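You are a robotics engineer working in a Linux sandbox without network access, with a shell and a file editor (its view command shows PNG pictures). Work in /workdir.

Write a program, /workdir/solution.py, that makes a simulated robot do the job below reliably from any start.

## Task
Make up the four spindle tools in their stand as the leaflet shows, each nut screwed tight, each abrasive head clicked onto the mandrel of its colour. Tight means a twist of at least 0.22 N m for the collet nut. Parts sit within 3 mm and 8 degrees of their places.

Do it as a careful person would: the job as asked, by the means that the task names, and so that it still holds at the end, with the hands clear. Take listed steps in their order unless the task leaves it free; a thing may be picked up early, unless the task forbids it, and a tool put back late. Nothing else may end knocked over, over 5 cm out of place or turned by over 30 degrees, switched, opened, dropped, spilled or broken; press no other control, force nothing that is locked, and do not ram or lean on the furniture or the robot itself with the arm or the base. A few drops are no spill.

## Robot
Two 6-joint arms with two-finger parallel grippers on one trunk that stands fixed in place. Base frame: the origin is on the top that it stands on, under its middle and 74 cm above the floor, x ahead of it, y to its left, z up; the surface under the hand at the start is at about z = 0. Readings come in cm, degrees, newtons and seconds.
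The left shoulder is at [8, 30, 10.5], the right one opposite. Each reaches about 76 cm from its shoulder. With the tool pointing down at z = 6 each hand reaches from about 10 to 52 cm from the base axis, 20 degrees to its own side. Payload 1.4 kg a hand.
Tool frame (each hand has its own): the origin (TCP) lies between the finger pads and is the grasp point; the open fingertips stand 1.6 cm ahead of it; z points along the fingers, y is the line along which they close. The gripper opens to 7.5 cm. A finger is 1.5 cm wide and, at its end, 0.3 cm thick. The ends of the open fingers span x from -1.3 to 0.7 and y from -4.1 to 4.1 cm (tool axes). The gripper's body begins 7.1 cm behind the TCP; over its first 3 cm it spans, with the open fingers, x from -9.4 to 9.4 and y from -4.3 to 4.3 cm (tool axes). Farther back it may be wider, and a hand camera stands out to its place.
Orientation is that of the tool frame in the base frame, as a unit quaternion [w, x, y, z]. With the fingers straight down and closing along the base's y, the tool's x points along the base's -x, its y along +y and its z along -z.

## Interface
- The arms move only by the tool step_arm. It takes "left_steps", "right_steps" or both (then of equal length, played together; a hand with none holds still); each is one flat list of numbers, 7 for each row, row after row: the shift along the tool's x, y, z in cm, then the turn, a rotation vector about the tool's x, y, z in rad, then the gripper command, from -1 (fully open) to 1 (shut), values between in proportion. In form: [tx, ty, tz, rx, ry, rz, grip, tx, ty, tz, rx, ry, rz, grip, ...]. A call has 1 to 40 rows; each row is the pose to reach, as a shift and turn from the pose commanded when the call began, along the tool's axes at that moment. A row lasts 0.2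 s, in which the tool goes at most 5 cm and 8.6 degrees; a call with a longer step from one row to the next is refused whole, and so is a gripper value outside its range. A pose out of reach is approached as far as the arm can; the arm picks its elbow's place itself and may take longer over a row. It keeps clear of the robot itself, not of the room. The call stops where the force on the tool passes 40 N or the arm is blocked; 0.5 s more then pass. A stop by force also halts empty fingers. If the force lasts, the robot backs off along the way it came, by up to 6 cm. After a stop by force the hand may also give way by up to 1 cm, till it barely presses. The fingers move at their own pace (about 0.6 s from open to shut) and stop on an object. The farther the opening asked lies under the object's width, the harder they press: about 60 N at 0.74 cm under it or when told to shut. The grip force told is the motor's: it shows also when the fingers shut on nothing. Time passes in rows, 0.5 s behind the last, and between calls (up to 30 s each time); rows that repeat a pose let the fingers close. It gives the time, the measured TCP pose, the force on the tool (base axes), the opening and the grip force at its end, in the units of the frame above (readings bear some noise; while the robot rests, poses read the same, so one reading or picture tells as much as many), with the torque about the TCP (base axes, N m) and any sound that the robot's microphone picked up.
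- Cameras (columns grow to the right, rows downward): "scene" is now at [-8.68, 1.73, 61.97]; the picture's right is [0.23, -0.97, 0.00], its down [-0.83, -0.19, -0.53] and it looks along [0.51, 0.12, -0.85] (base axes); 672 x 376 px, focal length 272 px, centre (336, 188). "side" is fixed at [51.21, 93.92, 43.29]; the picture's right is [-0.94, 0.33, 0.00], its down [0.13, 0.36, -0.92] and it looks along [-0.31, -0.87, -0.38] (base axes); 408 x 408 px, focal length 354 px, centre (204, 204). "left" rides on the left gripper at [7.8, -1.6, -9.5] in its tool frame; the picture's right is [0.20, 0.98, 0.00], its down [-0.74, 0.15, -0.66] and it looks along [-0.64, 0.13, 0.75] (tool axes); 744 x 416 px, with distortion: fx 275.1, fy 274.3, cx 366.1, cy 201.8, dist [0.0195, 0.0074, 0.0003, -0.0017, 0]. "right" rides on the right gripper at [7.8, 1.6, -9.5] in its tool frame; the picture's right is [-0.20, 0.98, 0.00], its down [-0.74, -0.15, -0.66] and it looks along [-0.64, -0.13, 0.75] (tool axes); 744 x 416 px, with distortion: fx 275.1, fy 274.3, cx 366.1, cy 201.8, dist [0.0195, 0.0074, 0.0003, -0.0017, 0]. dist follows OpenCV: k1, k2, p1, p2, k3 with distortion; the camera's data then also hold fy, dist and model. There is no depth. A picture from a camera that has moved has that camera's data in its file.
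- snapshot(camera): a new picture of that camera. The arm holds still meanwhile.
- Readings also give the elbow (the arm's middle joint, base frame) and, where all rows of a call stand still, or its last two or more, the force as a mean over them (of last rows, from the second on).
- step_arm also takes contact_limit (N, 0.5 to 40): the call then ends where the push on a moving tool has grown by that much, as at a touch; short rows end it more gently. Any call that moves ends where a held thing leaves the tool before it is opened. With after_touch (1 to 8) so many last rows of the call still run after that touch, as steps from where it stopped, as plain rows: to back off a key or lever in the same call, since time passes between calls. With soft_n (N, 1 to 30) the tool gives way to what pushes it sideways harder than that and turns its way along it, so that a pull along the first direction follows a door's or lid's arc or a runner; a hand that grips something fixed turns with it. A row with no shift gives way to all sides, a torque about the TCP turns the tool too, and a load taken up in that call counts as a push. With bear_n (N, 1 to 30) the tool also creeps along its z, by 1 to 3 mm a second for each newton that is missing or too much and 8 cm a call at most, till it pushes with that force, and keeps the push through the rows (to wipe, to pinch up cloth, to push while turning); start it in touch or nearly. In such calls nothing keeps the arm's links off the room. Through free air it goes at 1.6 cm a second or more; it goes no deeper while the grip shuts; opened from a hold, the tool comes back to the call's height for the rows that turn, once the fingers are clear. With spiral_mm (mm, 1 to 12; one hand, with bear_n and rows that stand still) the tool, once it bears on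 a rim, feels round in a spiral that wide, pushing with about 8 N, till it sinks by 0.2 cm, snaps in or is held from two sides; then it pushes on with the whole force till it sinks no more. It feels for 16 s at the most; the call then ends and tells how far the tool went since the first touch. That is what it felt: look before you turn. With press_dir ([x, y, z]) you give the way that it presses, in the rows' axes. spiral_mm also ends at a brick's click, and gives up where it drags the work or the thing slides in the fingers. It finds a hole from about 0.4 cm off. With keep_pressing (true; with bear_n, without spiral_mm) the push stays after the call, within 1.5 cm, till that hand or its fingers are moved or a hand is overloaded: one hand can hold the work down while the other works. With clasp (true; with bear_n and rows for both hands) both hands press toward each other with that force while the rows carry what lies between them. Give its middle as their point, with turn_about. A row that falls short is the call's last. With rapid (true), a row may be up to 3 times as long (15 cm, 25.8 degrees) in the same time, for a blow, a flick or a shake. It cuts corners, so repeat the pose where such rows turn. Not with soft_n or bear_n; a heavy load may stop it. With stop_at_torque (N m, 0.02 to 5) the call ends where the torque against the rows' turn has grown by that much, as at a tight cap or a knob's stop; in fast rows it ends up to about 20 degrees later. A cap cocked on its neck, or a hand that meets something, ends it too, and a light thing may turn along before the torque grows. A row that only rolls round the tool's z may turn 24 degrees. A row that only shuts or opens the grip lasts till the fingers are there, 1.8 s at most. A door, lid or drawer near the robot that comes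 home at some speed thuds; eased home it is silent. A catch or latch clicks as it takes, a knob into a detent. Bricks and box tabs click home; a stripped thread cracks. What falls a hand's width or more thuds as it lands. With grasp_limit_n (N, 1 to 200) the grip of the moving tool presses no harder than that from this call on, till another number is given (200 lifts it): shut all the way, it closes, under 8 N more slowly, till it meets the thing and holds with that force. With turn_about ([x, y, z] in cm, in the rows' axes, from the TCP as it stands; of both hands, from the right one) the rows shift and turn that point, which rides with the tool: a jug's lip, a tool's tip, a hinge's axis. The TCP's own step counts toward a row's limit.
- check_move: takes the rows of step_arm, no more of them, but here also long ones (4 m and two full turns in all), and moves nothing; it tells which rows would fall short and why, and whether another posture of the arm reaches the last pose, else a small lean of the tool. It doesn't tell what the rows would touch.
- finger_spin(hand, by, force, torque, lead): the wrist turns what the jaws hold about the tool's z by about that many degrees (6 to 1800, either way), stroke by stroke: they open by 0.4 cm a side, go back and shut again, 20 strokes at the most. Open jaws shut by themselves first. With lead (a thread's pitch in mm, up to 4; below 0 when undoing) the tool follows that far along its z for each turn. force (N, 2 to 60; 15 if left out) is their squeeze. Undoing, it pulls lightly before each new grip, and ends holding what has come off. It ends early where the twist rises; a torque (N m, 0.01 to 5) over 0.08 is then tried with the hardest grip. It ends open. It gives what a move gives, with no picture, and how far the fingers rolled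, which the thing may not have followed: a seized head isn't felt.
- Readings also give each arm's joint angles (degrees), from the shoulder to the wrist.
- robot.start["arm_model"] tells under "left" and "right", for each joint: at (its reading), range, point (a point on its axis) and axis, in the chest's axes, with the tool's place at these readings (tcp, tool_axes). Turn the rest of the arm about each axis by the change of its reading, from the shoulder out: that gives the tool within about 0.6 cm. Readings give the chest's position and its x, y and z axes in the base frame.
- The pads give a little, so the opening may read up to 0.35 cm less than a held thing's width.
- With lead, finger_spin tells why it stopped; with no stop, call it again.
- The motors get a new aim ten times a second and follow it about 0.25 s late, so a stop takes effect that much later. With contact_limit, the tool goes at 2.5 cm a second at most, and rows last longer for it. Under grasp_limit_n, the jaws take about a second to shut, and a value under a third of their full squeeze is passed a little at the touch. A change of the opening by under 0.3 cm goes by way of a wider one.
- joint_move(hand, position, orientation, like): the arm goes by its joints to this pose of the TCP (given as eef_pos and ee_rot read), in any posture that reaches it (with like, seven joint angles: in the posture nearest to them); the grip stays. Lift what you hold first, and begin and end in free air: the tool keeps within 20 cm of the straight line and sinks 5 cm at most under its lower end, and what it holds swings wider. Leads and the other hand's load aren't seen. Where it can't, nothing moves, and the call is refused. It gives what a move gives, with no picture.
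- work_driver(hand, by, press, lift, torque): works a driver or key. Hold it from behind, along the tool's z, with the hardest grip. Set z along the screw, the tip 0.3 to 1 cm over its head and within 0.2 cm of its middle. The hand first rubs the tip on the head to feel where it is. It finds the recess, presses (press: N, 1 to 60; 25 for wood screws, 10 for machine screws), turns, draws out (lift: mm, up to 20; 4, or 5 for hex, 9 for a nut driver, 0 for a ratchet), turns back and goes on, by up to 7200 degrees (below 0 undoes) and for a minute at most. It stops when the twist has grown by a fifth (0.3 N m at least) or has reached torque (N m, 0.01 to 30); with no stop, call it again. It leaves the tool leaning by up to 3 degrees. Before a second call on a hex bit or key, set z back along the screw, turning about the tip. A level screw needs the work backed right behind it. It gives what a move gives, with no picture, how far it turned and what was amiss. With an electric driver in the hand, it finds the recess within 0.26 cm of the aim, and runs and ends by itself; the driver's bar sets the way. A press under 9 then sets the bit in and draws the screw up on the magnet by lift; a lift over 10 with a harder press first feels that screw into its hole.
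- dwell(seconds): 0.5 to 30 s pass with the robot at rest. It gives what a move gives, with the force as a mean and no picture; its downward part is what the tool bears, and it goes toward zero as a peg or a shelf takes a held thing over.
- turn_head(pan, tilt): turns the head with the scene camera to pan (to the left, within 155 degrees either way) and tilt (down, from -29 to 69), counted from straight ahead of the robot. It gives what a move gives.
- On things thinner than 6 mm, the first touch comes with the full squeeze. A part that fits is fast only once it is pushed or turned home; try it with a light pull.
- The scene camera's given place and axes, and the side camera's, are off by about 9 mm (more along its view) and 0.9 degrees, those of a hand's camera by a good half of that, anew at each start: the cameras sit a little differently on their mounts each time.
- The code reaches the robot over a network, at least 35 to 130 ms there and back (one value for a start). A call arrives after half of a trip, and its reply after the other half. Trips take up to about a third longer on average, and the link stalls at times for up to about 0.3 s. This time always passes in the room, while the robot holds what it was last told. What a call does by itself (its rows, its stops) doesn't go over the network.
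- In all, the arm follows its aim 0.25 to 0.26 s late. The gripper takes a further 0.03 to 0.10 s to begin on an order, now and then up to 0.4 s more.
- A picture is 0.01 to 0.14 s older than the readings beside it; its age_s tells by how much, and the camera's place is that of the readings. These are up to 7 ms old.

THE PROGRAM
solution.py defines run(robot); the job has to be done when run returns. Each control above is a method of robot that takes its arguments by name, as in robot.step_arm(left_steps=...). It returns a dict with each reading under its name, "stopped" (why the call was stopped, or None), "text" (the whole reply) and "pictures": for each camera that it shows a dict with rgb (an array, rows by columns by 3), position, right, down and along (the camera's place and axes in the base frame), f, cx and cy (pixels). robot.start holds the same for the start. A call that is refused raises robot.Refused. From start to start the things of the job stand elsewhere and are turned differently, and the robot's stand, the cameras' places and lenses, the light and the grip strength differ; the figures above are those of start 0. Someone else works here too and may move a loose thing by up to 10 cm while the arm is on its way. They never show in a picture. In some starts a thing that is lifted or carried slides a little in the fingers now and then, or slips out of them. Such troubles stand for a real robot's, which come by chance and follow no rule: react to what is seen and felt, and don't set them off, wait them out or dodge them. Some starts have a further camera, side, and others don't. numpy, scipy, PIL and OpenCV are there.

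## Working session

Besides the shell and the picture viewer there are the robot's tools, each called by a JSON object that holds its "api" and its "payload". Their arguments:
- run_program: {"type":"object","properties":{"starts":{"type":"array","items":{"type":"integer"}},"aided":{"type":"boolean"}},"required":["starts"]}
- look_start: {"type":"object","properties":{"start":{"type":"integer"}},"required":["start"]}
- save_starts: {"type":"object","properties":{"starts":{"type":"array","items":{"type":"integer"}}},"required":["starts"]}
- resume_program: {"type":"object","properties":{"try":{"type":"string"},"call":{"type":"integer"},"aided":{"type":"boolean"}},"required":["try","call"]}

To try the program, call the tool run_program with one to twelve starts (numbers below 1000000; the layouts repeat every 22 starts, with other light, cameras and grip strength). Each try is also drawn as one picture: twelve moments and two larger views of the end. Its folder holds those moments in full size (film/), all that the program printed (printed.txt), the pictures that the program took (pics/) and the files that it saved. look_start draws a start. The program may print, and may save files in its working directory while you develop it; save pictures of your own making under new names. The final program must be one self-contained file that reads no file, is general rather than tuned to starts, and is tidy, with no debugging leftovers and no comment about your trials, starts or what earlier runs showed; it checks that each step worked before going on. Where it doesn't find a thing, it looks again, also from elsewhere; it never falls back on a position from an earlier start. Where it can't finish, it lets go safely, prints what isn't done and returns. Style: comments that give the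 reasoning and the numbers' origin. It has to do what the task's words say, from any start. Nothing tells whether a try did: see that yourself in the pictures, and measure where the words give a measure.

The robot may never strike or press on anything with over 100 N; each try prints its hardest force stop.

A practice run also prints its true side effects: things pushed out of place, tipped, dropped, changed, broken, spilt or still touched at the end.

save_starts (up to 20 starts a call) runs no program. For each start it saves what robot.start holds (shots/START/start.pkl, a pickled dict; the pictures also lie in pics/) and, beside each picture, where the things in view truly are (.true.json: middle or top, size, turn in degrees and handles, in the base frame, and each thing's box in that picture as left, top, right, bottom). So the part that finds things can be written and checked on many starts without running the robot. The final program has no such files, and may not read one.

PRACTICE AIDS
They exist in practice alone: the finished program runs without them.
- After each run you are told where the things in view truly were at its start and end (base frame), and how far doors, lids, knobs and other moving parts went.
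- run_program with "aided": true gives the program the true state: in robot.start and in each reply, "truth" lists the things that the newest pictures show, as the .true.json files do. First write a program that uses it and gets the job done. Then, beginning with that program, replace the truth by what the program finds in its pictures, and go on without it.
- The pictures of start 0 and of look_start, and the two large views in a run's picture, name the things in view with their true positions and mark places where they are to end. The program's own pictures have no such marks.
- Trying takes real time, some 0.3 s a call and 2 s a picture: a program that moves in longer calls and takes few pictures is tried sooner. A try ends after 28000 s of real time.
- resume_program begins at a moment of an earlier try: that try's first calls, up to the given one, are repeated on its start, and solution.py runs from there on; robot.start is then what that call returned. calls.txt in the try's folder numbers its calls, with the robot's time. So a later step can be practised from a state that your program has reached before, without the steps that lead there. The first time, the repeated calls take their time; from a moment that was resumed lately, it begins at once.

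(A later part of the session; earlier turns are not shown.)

```bash
cd /workdir && wc -l src/*.py dev.py dbg.py && cat build.sh && cat src/a_geometry.py src/b_models.py
```

```text
  160 src/a_geometry.py
  222 src/b_models.py
  156 src/c_pictures.py
  278 src/d_world.py
  174 src/e_search.py
  145 src/f_planning.py
   92 src/g_motion.py
  111 src/h_survey.py
    2 src/z_run.py
   54 dev.py
   20 dbg.py
 1414 total
#!/bin/sh
# build.sh [extra files]: lib.py = all of src; solution.py = lib + extras
cd /workdir; cat src/*.py > lib.py; cat lib.py "$@" > solution.py
import copy
import itertools
from types import SimpleNamespace

import cv2
import numpy as np
from scipy.spatial import ConvexHull
from scipy.spatial.transform import Rotation

# ---------------------------------------------------------------------------------------------
# Geometry. Lengths are in cm, angles in rad, poses are 4 x 4 matrices (or stacks of them).
# ---------------------------------------------------------------------------------------------

DEG = np.pi / 180
X, Y, Z = 0, 1, 2
UP = np.array([0., 0., 1.])


def norm(v):
    return np.linalg.norm(v, axis=-1)


def unit(v):
    return v / (norm(v)[..., None] + 1e-12)


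def shift(v):
    v = np.asarray(v, float)
    pose = np.tile(np.eye(4), v.shape[:-1] + (1, 1))
    pose[..., :3, 3] = v
    return pose


def turn(axis, angle):
    angle = np.asarray(angle, float)
    pose = np.tile(np.eye(4), angle.shape + (1, 1))
    i, j = (axis + 1) % 3, (axis + 2) % 3
    pose[..., i, i] = pose[..., j, j] = np.cos(angle)
    pose[..., j, i] = np.sin(angle)
    pose[..., i, j] = -np.sin(angle)
    return pose


def as_pose(step):
    """The pose for a shift and a rotation vector, six numbers."""
    step = np.asarray(step, float)
    pose = shift(step[..., :3])
    pose[..., :3, :3] = Rotation.from_rotvec(step[..., 3:]).as_matrix()
    return pose


def as_step(pose):
    return np.concatenate([place(pose), Rotation.from_matrix(pose[..., :3, :3]).as_rotvec()], -1)


def place(pose):
    return pose[..., :3, 3]


def axis_of(pose, axis=Z):
    return pose[..., :3, axis]


def inverse(pose):
    return np.linalg.inv(pose)


def carry(pose, points):
    return points @ np.swapaxes(pose[..., :3, :3], -1, -2) + place(pose)[..., None, :]


def nudged(pose, step):
    """The pose shifted, and turned about its own origin, along the axes that it is given in."""
    out = as_pose(step) @ shift(-place(pose)) @ pose
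    out[..., :3, 3] += place(pose)
    return out


def tilt_of(pose):
    return np.arccos(np.clip(pose[..., Z, Z], -1, 1))


def heading_of(pose):
    return np.arctan2(pose[..., Y, X], pose[..., X, X])


def twists(origin, axes=np.eye(3)):
    """How unit shifts along, and turns about, three axes at an origin move space (6 x 6)."""
    return np.block([[axes, np.cross(origin, axes.T).T], [np.zeros((3, 3)), axes]])


def grid(*ranges):
    return [a.ravel() for a in np.meshgrid(*ranges, indexing='ij')]


# ---------------------------------------------------------------------------------------------
# The arm. Link lengths and joint ranges are those of robot.start["arm_model"], with the zeros
# and signs of the joints chosen so that one chain serves both arms.
# ---------------------------------------------------------------------------------------------

BASES = {'left': (6., 30., 0.), 'right': (6., -30., 0.)}
UPPER_ARM, FOREARM, FOREARM_RISE, WRIST = 26.4, 24.5, 6., 7.4
LINKS = shift([(0, 0, 0), (2, 0, 10.5), (0, 0, UPPER_ARM), (FOREARM, 0, FOREARM_RISE),
               (0, 0, -WRIST), (0, 0, 0)])
JOINT_AXES = (Z, Y, Y, Y, X, Z)
JOINT_LOW = np.array([-148, -88, -88, -178, -88, -118]) * DEG
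JOINT_HIGH = np.array([148, 118, 85, -2, 88, 118]) * DEG
DOWN = turn(Y, np.pi)                       # a tool that points straight down
WRIST_TO_TOOL = DOWN @ shift((4.4, 0, 16.63))


def chain(joints):
    """The frames of the six joints and of the tool, from the arm's own base."""
    frames, frame = [], np.eye(4)
    for k, axis in enumerate(JOINT_AXES):
        frame = frame @ LINKS[k] @ turn(axis, joints[..., k])
        frames.append(frame)
    return np.stack(frames + [frame @ WRIST_TO_TOOL], -3)


def solve_chain(tool):
    """The joints for a tool pose, elbow up; NaN where the wrist is out of reach."""
    wrist = tool @ inverse(WRIST_TO_TOOL)
    x, y, z = np.moveaxis(place(wrist), -1, 0)
    swing = np.arctan2(y, x)
    m = turn(Z, -swing) @ wrist
    pitch = np.arctan2(m[..., X, Z], m[..., Z, Z])
    out = np.hypot(x, y) - LINKS[1, X, 3] + WRIST * np.sin(pitch)
    up = z - LINKS[1, Z, 3] + WRIST * np.cos(pitch)
    span = np.hypot(out, up)
    cosine = (span**2 + UPPER_ARM**2 - FOREARM**2 - FOREARM_RISE**2) / (2 * span * UPPER_ARM)
    shoulder = np.arctan2(out, up) - np.arccos(np.where(abs(cosine) < 1, cosine, np.nan))
    fore = np.arctan2(out - UPPER_ARM * np.sin(shoulder), up - UPPER_ARM * np.cos(shoulder))
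    fore = (fore - np.arctan2(FOREARM, FOREARM_RISE) + np.pi) % (2 * np.pi) - np.pi
    return np.stack([swing, shoulder, fore - shoulder, pitch - fore,
                     -np.arcsin(np.clip(m[..., Y, Z], -1, 1)),
                     np.arctan2(m[..., Y, X], m[..., Y, Y])], -1)


def joint_room(joints):
    """How far the tightest joint is from its stop; negative out of reach."""
    return np.nan_to_num(np.minimum(joints - JOINT_LOW, JOINT_HIGH - joints).min(-1), nan=-1)


def joint_twists(frames):
    """How a unit turn of each joint moves space, one joint a row."""
    axes = np.stack([axis_of(frames[..., k, :, :], a) for k, a in enumerate(JOINT_AXES)], -2)
    return np.concatenate([np.cross(place(frames)[..., :6, :], axes), axes], -1)


def gravity_torque(frames):
    """The torque on each joint in kg m, from rough masses at the elbow, wrist and hand."""
    moves, torque = joint_twists(frames), 0
    for k, mass, centre in ((2, 1., (0, 0, 0)), (3, 1.2, (0, 0, 0)), (6, 1., (-3.5, 0, -11))):
        point = carry(frames[..., k, :, :], np.array([centre], float))
        rise = (moves[..., :3] + np.cross(moves[..., 3:], point))[..., Z]
        torque = torque + mass * rise * (np.arange(6) < k) / 100
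    return torque


# ---------------------------------------------------------------------------------------------
# Colours. A pixel is divided by the table's colour in the same picture, which takes out the
# light and the camera's cast. Its three features are log brightness, red - green and
# blue - green, the last two compressed so that near-greys stay apart.
# ---------------------------------------------------------------------------------------------

# Mean and spread of the three features, measured on pictures of each material.
COLOURS = {
    'table':  ((0.00, 0.00, 0.00), (0.22, 0.25, 0.30)),
    'blue':   ((-0.70, -2.10, 2.70), (0.30, 0.30, 0.25)),
    'hole':   ((-2.00, -2.00, 2.50), (0.60, 0.80, 0.70)),
    'grey':   ((-0.15, -0.90, 1.90), (0.25, 0.35, 0.25)),
    'rail':   ((-0.95, -0.50, 1.80), (0.25, 0.45, 0.35)),
    'white':  ((0.15, -0.50, 1.30), (0.30, 0.40, 0.45)),
    'paper':  ((0.15, -0.25, 1.15), (0.28, 0.30, 0.35)),
    'wall':   ((0.00, -0.80, 1.65), (0.28, 0.35, 0.35)),
    'red':    ((-0.55, 3.70, 0.00), (0.40, 0.35, 1.00)),
    'azure':  ((-0.45, -2.20, 3.10), (0.45, 0.50, 0.35)),
    'yellow': ((-0.45, 2.30, -3.50), (0.35, 0.40, 0.30)),
    'shade':  ((-0.50, 0.00, 0.00), (0.40, 0.45, 0.60)),
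    'steel':  ((-0.40, -0.40, 1.30), (0.40, 0.55, 0.70)),
    'black':  ((-1.20, -0.20, 1.40), (0.40, 0.60, 0.75)),
    'brass':  ((-0.60, 2.30, -3.00), (0.35, 0.35, 0.35)),
    'brown':  ((-0.95, 2.90, -1.10), (0.45, 0.30, 0.60)),
    'felt':   ((0.10, 0.00, 0.00), (0.22, 0.25, 0.30)),
    'maroon': ((-0.50, 2.70, 1.80), (0.25, 0.25, 0.35)),
    'bore':   ((-1.00, -0.70, 1.80), (0.70, 0.55, 0.50)),
    'finger': ((-1.00, -0.20, 1.30), (0.45, 0.55, 0.70)),
    'robot':  ((0.00, 0.00, 0.00), (9.00, 9.00, 9.00)),     # anything; never used as evidence
}
MATERIAL = SimpleNamespace(**{name: k for k, name in enumerate(COLOURS)})
BINS = 36                                                   # 36 ** 3 cells fit in 16 bits
FEATURE_LOW, FEATURE_HIGH = np.array([-3., -4.3, -4.3]), np.array([1., 4.3, 4.3])


def colour_features(relative):
    light = relative.mean(-1, keepdims=True) + .05
    tint = (relative[..., [0, 2]] - relative[..., [1]]) / light
    return np.concatenate([np.log(light / 1.05), np.arcsinh(tint / .05)], -1)


def colour_cells(relative):
    scaled = (colour_features(relative) - FEATURE_LOW) / (FEATURE_HIGH - FEATURE_LOW)
    cell = np.clip(scaled * BINS, 0, BINS - 1).astype(np.uint16)
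    return (cell[..., 0] * BINS + cell[..., 1]) * BINS + cell[..., 2]


def colour_odds():
    """For each material and colour cell, the log odds against a colour drawn at random."""
    cells = np.stack(grid(*[(np.arange(BINS) + .5) / BINS] * 3), -1)
    features = FEATURE_LOW + cells * (FEATURE_HIGH - FEATURE_LOW)
    odds = np.array([(1 + (((features - mean) / spread) ** 2).sum(1) / 8) ** -5.5
                     for mean, spread in COLOURS.values()])     # Student's t: glints and blur
    return np.log(1 + odds / odds.mean(1, keepdims=True)).astype(np.float32)


ODDS = colour_odds()


# ---------------------------------------------------------------------------------------------
# Shapes, each a union of convex solids. All sizes were measured by fitting these very models
# to close pictures; they are good to about half a millimetre.
# ---------------------------------------------------------------------------------------------

class Solid:
    def __init__(self, points, material):
        self.points, self.material = np.array(points, float), getattr(MATERIAL, material)
        hull = ConvexHull(self.points)
        _, first, face = np.unique(hull.equations.round(4) + 0., axis=0,
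                                   return_index=True, return_inverse=True)
        face = face.ravel()
        self.planes = hull.equations[first]
        self.ball = ball_round(self.points)
        mine, corner = np.nonzero(face[:, None] < face[hull.neighbors])
        ends = hull.simplices[mine[:, None], (corner[:, None] + [1, 2]) % 3]
        self.edges = self.points[ends]
        self.flanks = self.planes[np.c_[face[mine], face[hull.neighbors[mine, corner]]], :3]


class Shape:
    def __init__(self, *solids):
        self.solids = solids
        self.points = np.vstack([s.points for s in solids])
        self.edges = np.vstack([s.edges for s in solids])
        self.flanks = np.vstack([s.flanks for s in solids])
        self.sharp = (self.flanks[:, 0] * self.flanks[:, 1]).sum(1) < np.cos(28 * DEG)
        self.ball = ball_round(self.points)
        self.height, self.radius = self.points[:, Z].max(), norm(self.points[:, :2]).max()
        self.probes = None


def ball_round(points):
    centre = (points.min(0) + points.max(0)) / 2
    return centre, norm(points - centre).max()


def box(xs, ys, zs, material):
    return Solid(list(itertools.product(xs, ys, zs)), material)


def lathe(profile, material, x=0., y=0., sides=24):
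    """A turned solid from (radius, height) pairs; the polygon has the circle's mean radius."""
    angles = np.arange(sides) * 2 * np.pi / sides
    ring = (1 + (np.pi / sides) ** 2 / 3) * np.c_[np.cos(angles), np.sin(angles)]
    return Solid([(x + r * c, y + r * s, z) for r, z in profile for c, s in ring], material)


def spot(radius, z, material, x=0., y=0.):
    """The mouth of a hole, drawn as a thin disc."""
    return lathe([(radius, z - .01), (radius, z + .005)], material, x, y)


STAND_TOP = 6.
STATIONS = (10.8, 3.6, -3.6, -10.8)         # the holes along the stand, from left to right
LABEL_COLOURS = ('white', 'red', 'azure', 'yellow')
RACK_SLOTS, RACK_FLOOR = (6.75, 2.25, -2.25, -6.75), .4
FLANGE_LOW, FLANGE_HIGH, CHUCK_TOP = 4.65, 6.17, 9.6


def stand_shape(labels):
    depth = (-3.18, 3.18)
    solids = [box(depth, (-15, 15), (5.5, STAND_TOP), 'grey'),
              box((-3.18, -2.9), (-15, 15), (2.15, STAND_TOP), 'grey')]
    for side in (-1, 1):
        rail = ((1.98, STAND_TOP), (1.98, 6.4), (2.2, 6.7), (3., 6.7), (3., STAND_TOP))
        solids += [Solid([(side * x, y, z) for x, z in rail for y in (-14.5, 14.5)], 'rail'),
                   box(depth, (side * 14.23, side * 15), (0, STAND_TOP), 'grey'),
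                   box(depth, (side * 14.23, side * 17.2), (0, .4), 'grey')]
        solids += [lathe([(.52, .4), (.52, .75)], 'rail', x, side * 16.2, 8) for x in (-2, 2)]
    for y, colour in zip(STATIONS, labels):
        solids += [spot(1.6, STAND_TOP, 'shade', 0, y),
                   box((-3.19, -3.17), (y - 3.25, y + 3.25), (2.94, 5.1), colour)]
    return Shape(*solids)


def strip_shape(half_width, half_length, pegs):
    return Shape(box((-half_width, half_width), (-half_length, half_length), (0, .78), 'blue'),
                 *[lathe([(.27, .78), (.27, 1.47)], 'steel', 0, y, 8) for y in pegs])


def chuck_shape():
    """The flange is a disc of radius 2.3 with flats 1.9 from the axis, facing along x."""
    arc = np.linspace(-1, 1, 9) * np.arcsin(1.9 / 2.3)
    flange = [(2.3 * np.sin(a), side * 2.3 * np.cos(a), z)
              for side in (-1, 1) for a in arc for z in (FLANGE_LOW, FLANGE_HIGH)]
    return Shape(lathe([(.84, 0), (1.55, FLANGE_LOW)], 'steel'), Solid(flange, 'black'),
                 lathe([(1.6, FLANGE_HIGH), (1.6, CHUCK_TOP)], 'steel'),
                 spot(1.3, CHUCK_TOP, 'bore'))


def mandrel_shape(colour):
    return Shape(lathe([(.49, 0), (.49, 7.2)], colour),
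                 lathe([(.36, 7.2), (.36, 8), (.25, 8.22), (.1, 8.3)], 'steel', sides=12))


def finger_shape(side):
    """A finger in the tool's axes, its pad in the plane y = 0."""
    def section(z, front, back, inner, outer, back_outer):
        return [(front, side * inner, z), (front, side * outer, z),
                (back, side * inner, z), (back, side * back_outer, z)]
    knuckle = section(-.64, .55, -2.51, .02, .65, .33)
    tip = section(1.66, .56, -.44, 0, .31, .31) + section(1.39, .5, -.82, 0, .31, .31)
    root = section(-5.26, .56, -7.02, .43, 2.53, 2.53) + section(-6, .56, -7.5, .43, 2.5, 2.5)
    return Shape(Solid(tip + knuckle, 'finger'), Solid(knuckle + root, 'finger'))


SHAPES = {
    'stand': stand_shape(LABEL_COLOURS),
    'leaflet': Shape(Solid([(x, y, z) for y in (-21, 21) for x, z in ((0, 0), (14.85, 25.7), (20, 0))],
                           'paper')),
    'block': Shape(box((-6.5, 6.5), (-6.5, 6.5), (0, 5.17), 'blue'),
                   *[spot(1.65, 5.17, 'hole', x, y) for x in (-3.6, 3.6) for y in (-3.6, 3.6)]),
    'rack': Shape(box((-1.8, 1.8), (-9, 9), (0, 2.96), 'blue')),
    'long strip': strip_shape(2, 10.5, (-7.8, 0, 7.8)),
    'short strip': strip_shape(1.8, 9, RACK_SLOTS),
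    'chuck': chuck_shape(),
    'collet': Shape(lathe([(.91, 0), (1.19, 1.2), (1.19, 3.1), (1.05, 3.3)], 'brass'),
                    spot(.6, 3.3, 'bore')),
    'nut': Shape(lathe([(2.11, 0), (2.11, 1.81), (1.8, 2.3)], 'black'), spot(.58, 2.3, 'bore')),
    'router bit': Shape(lathe([(.49, 0), (.49, 8.8), (.3, 9)], 'steel')),
    'red mandrel': mandrel_shape('red'),
    'blue mandrel': mandrel_shape('azure'),
    'yellow mandrel': mandrel_shape('yellow'),
    'flap wheel': Shape(lathe([(1, 0), (1, 1.48)], 'red'),
                        lathe([(2.18, 1.48), (2.18, 3.75)], 'brown'), spot(.88, 3.8, 'red')),
    'felt bob': Shape(lathe([(1.05, 0), (1.05, 1.38)], 'azure'),
                      lathe([(1.6, 1.38), (1.6, 3.5), (1.15, 4.4), (.5, 5)], 'felt')),
    'disc pad': Shape(lathe([(1, 0), (1, 1.7)], 'yellow'),
                      lathe([(1, 1.7), (2.5, 2.34), (2.5, 2.5)], 'yellow'),
                      lathe([(2.5, 2.5), (2.5, 3)], 'maroon')),
}
LANDMARKS = ('stand', 'block', 'rack', 'long strip', 'short strip')
FINGERS = {side: finger_shape(side) for side in (-1, 1)}

# The rest of the robot, roughly and a little large: it only hides things. One shape a frame.
LIMBS = {
    0: Shape(lathe([(5, 0), (5, 14)], 'robot', 1, 0, 8)),
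    1: Shape(box((-3.6, 3.6), (-4.2, 4.2), (-4, 30), 'robot')),
    2: Shape(box((-3.5, 28), (-4.2, 4.2), (-3, 9.5), 'robot')),
    3: Shape(box((-6, 6), (-5, 5), (-11, 4), 'robot')),
    6: Shape(box((-9.4, 1.1), (-6.5, 6.5), (-10, -5.4), 'robot'),
             box((-8, -.8), (-3.6, 3.6), (-18, -10), 'robot')),
}
STALK = Shape(box((-2, 9.4), (-3, 3), (-13.5, -8), 'robot'))
FOOTINGS = Shape(Solid([(x + dx, dy, z) for x, z in ((0, 0), (-12, 50))       # the head's mast
                        for dx in (-2.5, 2.5) for dy in (-2.3, 2.3)], 'robot'),
                 lathe([(5.8, 0), (5.8, 4), (3.5, 10)], 'robot', sides=12),
                 *[box((x - 4.2, x + 4.2), (y - 10.2, y + 10.2), (0, .6), 'robot')
                   for x, y, _ in BASES.values()])


class Body:
    """A shape at a pose: in the base frame, or in the tool frame of the arm that holds it."""

    def __init__(self, kind, pose, shape=None, holder=None):
        self.kind, self.pose, self.holder = kind, pose, holder
        self.shape = shape or SHAPES[kind]

    def nudge(self, step):
        self.pose = nudged(self.pose, step)
```

```bash
cd /workdir && cat src/c_pictures.py src/d_world.py
```

```text
# ---------------------------------------------------------------------------------------------
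# Pictures, and what the models would look like in them.
# ---------------------------------------------------------------------------------------------

class Rays:
    """Rays from one eye, with the first surface that each meets: the table, or a body."""

    def __init__(self, eye, directions, scene=(), table=True):
        self.eye, self.directions = eye, directions
        sinking = (directions[:, Z] < -1e-3) & table
        self.depth = np.where(sinking, -eye[Z] / np.minimum(directions[:, Z], -1e-3), 1e3)
        self.material = np.full(len(directions), MATERIAL.table)
        self.index = np.full(len(directions), -1)
        self.normal = np.tile(UP, (len(directions), 1))
        for index, (body, pose) in enumerate(scene):
            self.add(body.shape, pose, index)

    def add(self, shape, pose, index=0):
        def passing(eye, directions, centre, radius):
            offset = centre - eye
            along = directions @ offset
            return np.flatnonzero((offset @ offset - along**2 < radius**2) & (along > -radius))

        axes = pose[:3, :3]
        near = passing(self.eye, self.directions, place(pose) + axes @ shape.ball[0], shape.ball[1])
        if not len(near):
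            return
        eye, directions = (self.eye - place(pose)) @ axes, self.directions[near] @ axes
        for solid in shape.solids:
            close = passing(eye, directions, *solid.ball)
            if not len(close):
                continue
            rate = directions[close] @ solid.planes[:, :3].T + 1e-12
            depth = -(solid.planes[:, :3] @ eye + solid.planes[:, 3]) / rate
            entries = np.where(rate < 0, depth, -1e9)
            entry, leave = entries.max(1), np.where(rate >= 0, depth, 1e9).min(1)
            hit = (0 < entry) & (entry < leave) & (entry < self.depth[near[close]])
            rays = near[close[hit]]
            self.depth[rays], self.material[rays], self.index[rays] = entry[hit], solid.material, index
            self.normal[rays] = solid.planes[entries[hit].argmax(1), :3] @ axes.T

    def points(self):
        return self.eye + self.directions * self.depth[:, None]


class View:
    """One picture, with the arms' readings at the time. World.stage gives it its pose."""

    def __init__(self, camera, picture, postures):
        self.camera, self.postures = camera, postures
        self.rgb = np.ascontiguousarray(picture['rgb'], np.uint8)
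        self.size = np.array(self.rgb.shape[1::-1])
        self.focal = np.array([picture['f'], picture.get('fy', picture['f'])])
        self.centre = np.array([picture['cx'], picture['cy']])
        self.lens = np.array(picture.get('dist', np.zeros(5)), float)
        self.told = shift(picture['position'])
        axes = np.transpose([picture[name] for name in ('right', 'down', 'along')])
        self.told[:3, :3] = Rotation.from_matrix(axes).as_matrix()
        self.pose, self.frames, self.cells, self.fitted = self.told, None, None, False

    def project(self, points):
        """Pixels of points; those behind the camera land far outside the picture."""
        local = (points - place(self.pose)) @ self.pose[:3, :3]
        depth = np.maximum(local[..., Z], .3)
        x, y = np.clip(local[..., X] / depth, -3, 3), np.clip(local[..., Y] / depth, -3, 3)
        k1, k2, p1, p2 = self.lens[:4]
        square = x * x + y * y
        gain = 1 + square * (k1 + k2 * square) + 2 * (p1 * y + p2 * x)
        pixels = np.stack([x * gain + p2 * square, y * gain + p1 * square], -1)
        return np.where(local[..., Z:] > .3, pixels * self.focal + self.centre, -3000)

    def directions(self, pixels):
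        matrix = np.vstack([np.c_[np.diag(self.focal), self.centre], UP])
        flat = cv2.undistortPoints(pixels.astype(float).reshape(-1, 1, 2), matrix, self.lens)[:, 0]
        return unit(np.c_[flat, np.ones(len(flat))] @ self.pose[:3, :3].T)

    def cast(self, pixels, scene):
        return Rays(place(self.pose), self.directions(pixels), scene)

    def lattice(self, stride):
        rows, columns = grid(*[np.arange(stride // 2, n, stride) for n in self.size[::-1]])
        return np.c_[columns, rows]

    def shows(self, pixels, margin=2):
        return ((pixels > margin) & (pixels < self.size - 1 - margin)).all(-1)

    def cells_at(self, pixels):
        pixels = np.clip(pixels + .5, 0, self.size - 1).astype(np.int32)
        return self.cells[pixels[..., 1], pixels[..., 0]]

    def flow(self, points):
        """How the pixels of points move with a twist of space: n x 2 x 6."""
        moved = self.project(points[:, None] + .01 * np.eye(3)) - self.project(points)[:, None]
        by_shift = np.swapaxes(moved, 1, 2) / .01
        return np.concatenate([by_shift, np.cross(points[:, None], by_shift)], -1)

    def outline(self, scene, wanted, spacing):
        """Evenly spaced points on the visible edges of some bodies, with what lies each side."""
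        eye, found = place(self.pose), []
        for index in wanted:
            body, pose = scene[index]
            local_eye = (eye - place(pose)) @ pose[:3, :3]
            facing = np.einsum('efk,ek->ef', body.shape.flanks, local_eye - body.shape.edges[:, 0]) > 0
            edges = body.shape.edges[facing.any(1) & (body.shape.sharp | ~facing.all(1))]
            # Long edges are cut into pieces of 2 cm, since near pieces look longer than far ones.
            pieces = np.ceil(norm(edges[:, 1] - edges[:, 0]) / 2).astype(int)
            edge = np.repeat(np.arange(len(edges)), pieces)
            run = (edges[edge, 1] - edges[edge, 0]) / pieces[edge, None]
            start = edges[edge, 0] + run * (np.arange(len(edge)) - np.searchsorted(edge, edge))[:, None]
            sight = start + run / 2 - local_eye
            count = norm(np.cross(run, sight)) / np.maximum(norm(sight), 4)**2 * self.focal[0] / spacing
            marks = np.arange(.5, count.sum())
            k = np.searchsorted(count.cumsum(), marks)
            points = start[k] + run[k] * ((count.cumsum()[k] - marks) / count[k])[:, None]
            found.append((np.full(len(k), index), points, carry(pose, points),
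                          carry(pose, points + .01 * unit(run[k]))))
        index, local, points, ahead = map(np.concatenate, zip(*found))
        pixels = self.project(points)
        keep = np.flatnonzero(self.shows(pixels, 5))
        if not len(keep):
            return None
        normals = unit(self.project(ahead[keep]) - pixels[keep])[:, ::-1] * (1, -1)
        beside = self.directions(np.vstack([pixels[keep] - 1.5 * normals, pixels[keep] + 1.5 * normals]))
        rays = Rays(eye, np.vstack([unit(points[keep] - eye), beside]), scene)
        behind = norm(points[keep] - eye) - rays.depth.reshape(3, -1)
        sides, facets = rays.material.reshape(3, -1)[1:], rays.normal.reshape(3, -1, 3)[1:]
        visible = (behind[0] < .04) & (behind.max(0) < 1.2) & (sides != MATERIAL.robot).all(0)
        visible &= (sides[0] != sides[1]) | ((facets[0] * facets[1]).sum(1) < .7)
        keep = keep[visible]
        if not len(keep):
            return None
        return SimpleNamespace(index=index[keep], local=local[keep], normals=normals[visible],
                               sides=sides[:, visible])

    def edges_near(self, pixels, outline, doubt):
        """For each outline point, the likeliest edge along its normal: offset and quality."""
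        offsets = np.arange(-1, 1.001, 1 / 32) * 16
        offsets = offsets[abs(offsets) <= min(2.5 * doubt.max(), 13) + 3]
        line = pixels[:, None] + offsets[:, None] * outline.normals[:, None]
        along = outline.normals[:, None, ::-1] * (1, -1)
        # Three lines average the grain, and the square root evens it between dark and bright.
        profile = np.mean([cv2.remap(self.rgb, (line + k * along).astype(np.float32), None, cv2.INTER_LINEAR,
                                     borderMode=cv2.BORDER_REPLICATE) for k in (-1, 0, 1)], 0)
        profile = 12 * np.sqrt(profile + 8)
        slope = norm(profile[:, 2:] - profile[:, :-2])
        before, peak, after, offsets = slope[:, 2:-4], slope[:, 3:-3], slope[:, 4:-2], offsets[4:-4]
        cells = self.cells_at(line)
        fits = np.minimum(ODDS[outline.sides[0, :, None], cells[:, :-8]] / 2, 1)
        fits += np.minimum(ODDS[outline.sides[1, :, None], cells[:, 8:]] / 2, 1)
        quality = np.clip((peak - 3) / 10, 0, 1) * (.2 + .4 * fits) * (peak >= before) * (peak > after)
        best = (quality * np.exp(-.5 * (offsets / doubt[:, None])**2)).argmax(1)
        before, peak, after, quality = [a[np.arange(len(best)), best] for a in (before, peak, after, quality)]
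        fine = np.clip(.25 * (after - before) / (2 * peak - before - after + 1e-6), -.25, .25)
        return offsets[best] + fine, quality * (abs(offsets[best]) < 3 * doubt)


# ---------------------------------------------------------------------------------------------
# The world as believed: one Kalman filter over the errors of both arms and all cameras and the
# poses of all bodies. Every picture improves all of them.
# ---------------------------------------------------------------------------------------------

CAMERA_MOUNTS = {                           # the task's figures, as shift and rotation vector
    'left': as_pose([7.77, -1.64, -9.49, -.5992, -.4875, 1.3048]),
    'right': as_pose([7.79, 1.64, -9.48, -.5138, -.6325, 1.6891]),
}


def spread(xy, z, tilt, yaw):
    return np.array([xy, xy, z, tilt * DEG, tilt * DEG, yaw * DEG])


class Arm:
    """An arm's readings, and the errors that lie between them and its true pose."""

    # Joint zeros; sag per kg m; play that changes as the joints move; base; camera mount.
    ZERO, SAG, PLAY, BASE, MOUNT = (slice(k, k + 6) for k in range(0, 30, 6))
    PLAY_SPREAD = np.array([.06, .06, .06, .1, .1, .1]) * DEG
    SPREAD = np.r_[np.array([1, .7, .7, 3, 3, 3]) * DEG, np.array([0, .2, .2, 1, 2, 0]) * DEG,
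                   PLAY_SPREAD, spread(.4, .3, .7, .4), spread(.45, .55, .35, .35)]

    def __init__(self, name):
        self.name, self.errors = name, np.zeros(30)
        self.errors[self.SAG] = np.array([0, -.4, -.6, -4.8, -8.5, 0]) * DEG
        self.joints, self.width, self.load = None, None, None

    def read(self, reply):
        angles, side = reply[self.name + '_joint angles'], 1 if self.name == 'left' else -1
        self.joints = np.array([-side * angles[0], angles[1], angles[3] - 90, angles[4] - 90,
                                side * (angles[5] - 90), side * angles[6]]) * DEG
        self.width = reply[self.name + '_gripper_width']

    def nudge(self, step):
        self.errors += step

    def base(self):
        return shift(BASES[self.name]) @ as_pose(self.errors[self.BASE])

    def mount(self):
        return nudged(CAMERA_MOUNTS[self.name], self.errors[self.MOUNT])

    def bend(self, joints):
        errors = self.errors
        return errors[self.ZERO] + errors[self.PLAY] + errors[self.SAG] * gravity_torque(chain(joints))

    def frames(self, joints):
        return self.base() @ chain(joints + self.bend(joints))

    def tool(self, joints=None):
        """Where the tool truly is at these readings."""
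        return self.frames(self.joints if joints is None else joints)[..., 6, :, :]

    def joints_for(self, tool):
        """The readings at which the tool is truly at this pose."""
        joints = solve_chain(inverse(self.base()) @ tool)
        return joints - self.bend(joints)

    def tool_twists(self, frames):
        """How each error moves the tool: 6 x 30."""
        by_joint = joint_twists(frames).T
        return np.hstack([by_joint, by_joint * gravity_torque(frames), by_joint,
                          twists(np.array(BASES[self.name])), np.zeros((6, 6))])


class FixedCamera:
    """How the scene or side camera sits off the pose that it is said to have."""

    SPREAD = spread(.7, 1., .8, .8)

    def __init__(self):
        self.offset = np.eye(4)

    def nudge(self, step):
        self.offset = self.offset @ as_pose(step)


class World:
    def __init__(self):
        self.slots, self.cov, self.bodies = {}, np.zeros((0, 0)), []
        self.arms = {name: Arm(name) for name in BASES}
        self.cameras = {**self.arms, 'scene': FixedCamera(), 'side': FixedCamera()}
        for camera in self.cameras.values():
            self.doubt(camera, camera.SPREAD)
        self.settled, self.table_colour = {}, {}
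        self.random = np.random.default_rng(0)

    def doubt(self, owner, sigmas):
        """Forgets what is known of the owner's errors; they now have these spreads."""
        if owner not in self.slots:
            self.slots[owner] = len(self.cov) + np.arange(len(sigmas))
            self.cov = np.pad(self.cov, (0, len(sigmas)))
        slots = self.slots[owner]
        self.cov[slots] = self.cov[:, slots] = 0
        self.cov[slots, slots] = sigmas**2

    def add(self, body, sigmas):
        self.bodies.append(body)
        self.doubt(body, sigmas)
        return body

    def remove(self, body):
        self.bodies.remove(body)
        keep = np.delete(np.arange(len(self.cov)), self.slots.pop(body))
        self.cov = self.cov[np.ix_(keep, keep)]
        self.slots = {owner: np.searchsorted(keep, slots) for owner, slots in self.slots.items()}

    def frozen(self):
        """A copy to try things out in: its cameras stay where each picture's fit left them."""
        twin = copy.copy(self)
        twin.slots, twin.cov, twin.bodies = {}, np.zeros((0, 0)), list(self.bodies)
        return twin

    def nudge(self, step):
        for owner, slots in self.slots.items():
            owner.nudge(step[slots])

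    def loosen(self, arm, joints):
        """The play that a picture has shown holds nearby, and fades over some 15 degrees."""
        moved = norm(joints - self.settled.get(arm, joints))
        kept, slots = np.exp(-(moved + .02) / .25), self.slots[arm][Arm.PLAY]
        self.settled[arm] = joints
        arm.errors[Arm.PLAY] *= kept
        self.cov[slots] *= kept
        self.cov[:, slots] *= kept
        self.cov[slots, slots] += (1 - kept**2) * Arm.PLAY_SPREAD**2

    def pose_of(self, body):
        return body.holder.tool() @ body.pose if body.holder else body.pose

    def view(self, camera, picture):
        """Wraps a picture, and sorts its pixels by their colour against the table's."""
        view = View(camera, picture, {arm: (arm.joints, arm.width) for arm in self.arms.values()})
        pixels = view.lattice(12)
        rays = view.cast(pixels, self.stage(view))
        x, y, _ = rays.points().T
        smooth = cv2.GaussianBlur(view.rgb.astype(np.float32), (0, 0), .7)
        bare = smooth[pixels[:, 1], pixels[:, 0]][(rays.index < 0) & (0 < x) & (x < 60) & (abs(y) < 75)]
        # The table is the one warm, pale thing here: blue is 0.75 to 0.97 of red on every camera.
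        red, green, blue = bare.T + 1
        bare = bare[(.7 * red < blue) & (blue < .97 * red) & (abs(green / red - .95) < .12) & (red > 60)]
        if len(bare) > 40 or camera not in self.table_colour:
            self.table_colour[camera] = np.median(bare, 0) if len(bare) else np.array([135., 127, 110])
        view.cells = colour_cells(smooth / self.table_colour[camera].astype(np.float32))
        return view

    def stage(self, view):
        """Sets the view's pose as now believed, and lists (body, pose) for all that it may show."""
        frames, camera = view.frames, self.cameras[view.camera]
        if camera in self.slots:
            frames = view.frames = {arm: arm.frames(joints) for arm, (joints, _) in view.postures.items()}
            view.pose = frames[camera][6] @ camera.mount() if camera in frames else view.told @ camera.offset
        scene = [(b, frames[b.holder][6] @ b.pose if b.holder else b.pose) for b in self.bodies]
        scene.append((Body('robot', None, FOOTINGS), np.eye(4)))
        for arm, (_, width) in view.postures.items():
            tool = frames[arm][6]
            scene += [(Body('robot', None, shape), frames[arm][k]) for k, shape in LIMBS.items()]
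            scene += [(Body('finger', None, shape, arm), tool @ shift((0, side * width / 2, 0)))
                      for side, shape in FINGERS.items()]
            if arm is not camera:
                scene.append((Body('robot', None, STALK), tool))
        return scene

    def sway(self, view, body, pose):
        """How each error in the filter moves a body against the view's camera: 6 x n."""
        moves, camera = np.zeros((6, len(self.cov))), self.cameras[view.camera]
        axes = view.frames[body.holder][6, :3, :3] if body.holder else np.eye(3)
        if body in self.slots:
            moves[:, self.slots[body]] = twists(place(pose), axes)
        if camera not in self.slots:
            return moves
        if body.holder:
            moves[:, self.slots[body.holder]] += body.holder.tool_twists(view.frames[body.holder])
        if camera in view.frames:
            own = camera.tool_twists(view.frames[camera])
            own[:, Arm.MOUNT] = twists(place(view.pose), view.frames[camera][6, :3, :3])
        else:
            own = twists(place(view.pose), view.pose[:3, :3])
        moves[:, self.slots[camera]] -= own
        return moves

    def align(self, view, prior, scene, wanted):
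        """A rough step that lays the bodies on their colours, by the cross-entropy method."""
        corners = np.vstack([view.project(carry(scene[k][1], scene[k][0].shape.points)) for k in wanted])
        pixels = view.lattice(1)
        pixels = pixels[((pixels >= corners.min(0)) & (pixels <= corners.max(0))).all(1)]
        pixels = pixels[self.random.permutation(len(pixels))[:12000]]
        if not len(pixels):
            return np.zeros(len(self.cov))
        rays = view.cast(pixels, scene)
        chosen = np.flatnonzero(np.isin(rays.index, wanted))[:500]
        if len(chosen) < 10:
            return np.zeros(len(self.cov))
        pixels, material = pixels[chosen], rays.material[chosen]
        sways = {k: self.sway(view, *scene[k]) for k in wanted}
        values, vectors = np.linalg.eigh(prior)
        root = vectors * np.sqrt(np.maximum(values, 0))
        moves = np.vstack([flow @ sways[k] for flow, k in zip(view.flow(rays.points()[chosen]), rays.index[chosen])])
        # Only the few mixes of errors that move pixels much are worth a search.
        modes = np.linalg.svd(moves @ root, full_matrices=False)[2][:8]
        root, best = root @ modes.T, np.zeros(len(modes))
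        moves, scatter = (moves @ root).T, 1.3 * np.eye(len(modes))
        for count in (2000, 700, 500, 400, 300, 300, 300):
            tries = best + self.random.normal(size=(count, len(best))) @ scatter.T
            cells = view.cells_at(pixels + (tries @ moves).reshape(count, -1, 2))
            score = np.clip(ODDS[material, cells] - ODDS[MATERIAL.table, cells], -4, 4).mean(1)
            elite = tries[np.argsort(.01 * (tries**2).sum(1) - score)[:30]]
            best, scatter = elite.mean(0), np.linalg.cholesky(1.5 * np.cov(elite.T) + 1e-5 * np.eye(len(best)))
        return root @ best

    def fit(self, view, bodies=None, fingers=False):
        """Learns from a picture. Returns, for each body in it, how many outline points show and
        the share of them that found their edge; nothing if the fixtures cannot be made to fit."""
        camera = self.cameras[view.camera]
        if camera in view.postures and camera in self.slots:
            self.loosen(camera, view.postures[camera][0])
        for widening in (0, 0, .3, 1):
            prior = self.cov.copy()
            if camera in self.slots:
                prior[self.slots[camera], self.slots[camera]] += (widening * camera.SPREAD)**2
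            seen, step, cov = self.match(view, prior, self.bodies if bodies is None else bodies, fingers)
            counts, shares = np.transpose([seen[b] for b in seen if b.kind in LANDMARKS] + [(0, 0)])
            unsure = camera in self.slots and prior[self.slots[camera], self.slots[camera]].max() > .15
            if counts @ shares >= (.7 if widening or unsure else .55) * counts.sum() - 30 * (not unsure):
                self.cov, view.fitted = cov, True
                return seen
            self.nudge(-step)
        self.stage(view)
        view.fitted = False
        return {}

    def match(self, view, prior, bodies, fingers):
        """One iterated Kalman update on edges, sought in a narrowing band round the outlines."""
        scene, total, cov, seen = self.stage(view), np.zeros(len(prior)), prior, {}
        wanted = [k for k, (body, _) in enumerate(scene) if body in bodies or
                  (fingers and body.kind == 'finger' and body.holder.name == view.camera)]
        for stage in range(8):
            if stage in (0, 1, 3, 5):
                outline = view.outline(scene, wanted, 3.)
            if outline is None:
                self.nudge(-total)
                return {}, 0 * total, prior
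            groups = {k: outline.index == k for k in np.unique(outline.index)}
            sways = {k: self.sway(view, *scene[k]) for k in groups}
            points, doubt = np.zeros_like(outline.local), np.zeros(len(outline.local))
            for k, own in groups.items():
                points[own] = carry(scene[k][1], outline.local[own])
            slopes = np.einsum('ni,nij->nj', outline.normals, view.flow(points))
            for k, own in groups.items():
                doubt[own] = abs((slopes[own] @ (sways[k] @ cov @ sways[k].T) * slopes[own]).sum(1))**.5
            if stage == 0:
                # Edges can be told apart only within a few pixels; colours reach farther.
                lost = [k for k, own in groups.items() if np.percentile(doubt[own], 80) > 3]
                step = self.align(view, prior, scene, lost) if lost else total
                band = min(doubt.max(), 3)
            else:
                # In pixels: the grain, and a quarter of a millimetre for the models' errors.
                noise = np.hypot(.45, .025 * view.focal[0] / norm(points - place(view.pose)))
                doubt = np.hypot(band if stage < 4 else np.minimum(doubt, band), 1.6 * noise)
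                offset, quality = view.edges_near(view.project(points), outline, doubt)
                # Neighbours on an edge share their error: about six count as one.
                weight = quality / (1 + (offset / doubt)**2)**2 / noise**2 / 6
                firm, pull, seen, band = np.zeros_like(cov), np.zeros_like(total), {}, .7 * band
                for k, own in groups.items():
                    share = np.mean((quality[own] > .25) & (abs(offset[own]) < 1.5 * doubt[own]))
                    seen[scene[k][0]] = own.sum(), share
                    weighted = slopes[own].T * weight[own] * min(1, (share / .4)**4)
                    firm += sways[k].T @ (weighted @ slopes[own]) @ sways[k]
                    pull += sways[k].T @ (weighted @ offset[own])
                cov = np.linalg.solve(np.eye(len(cov)) + prior @ firm, prior)
                step = cov @ (pull + firm @ total) - total
            self.nudge(step)
            total, scene = total + step, self.stage(view)
        return seen, total, (cov + cov.T) / 2
```

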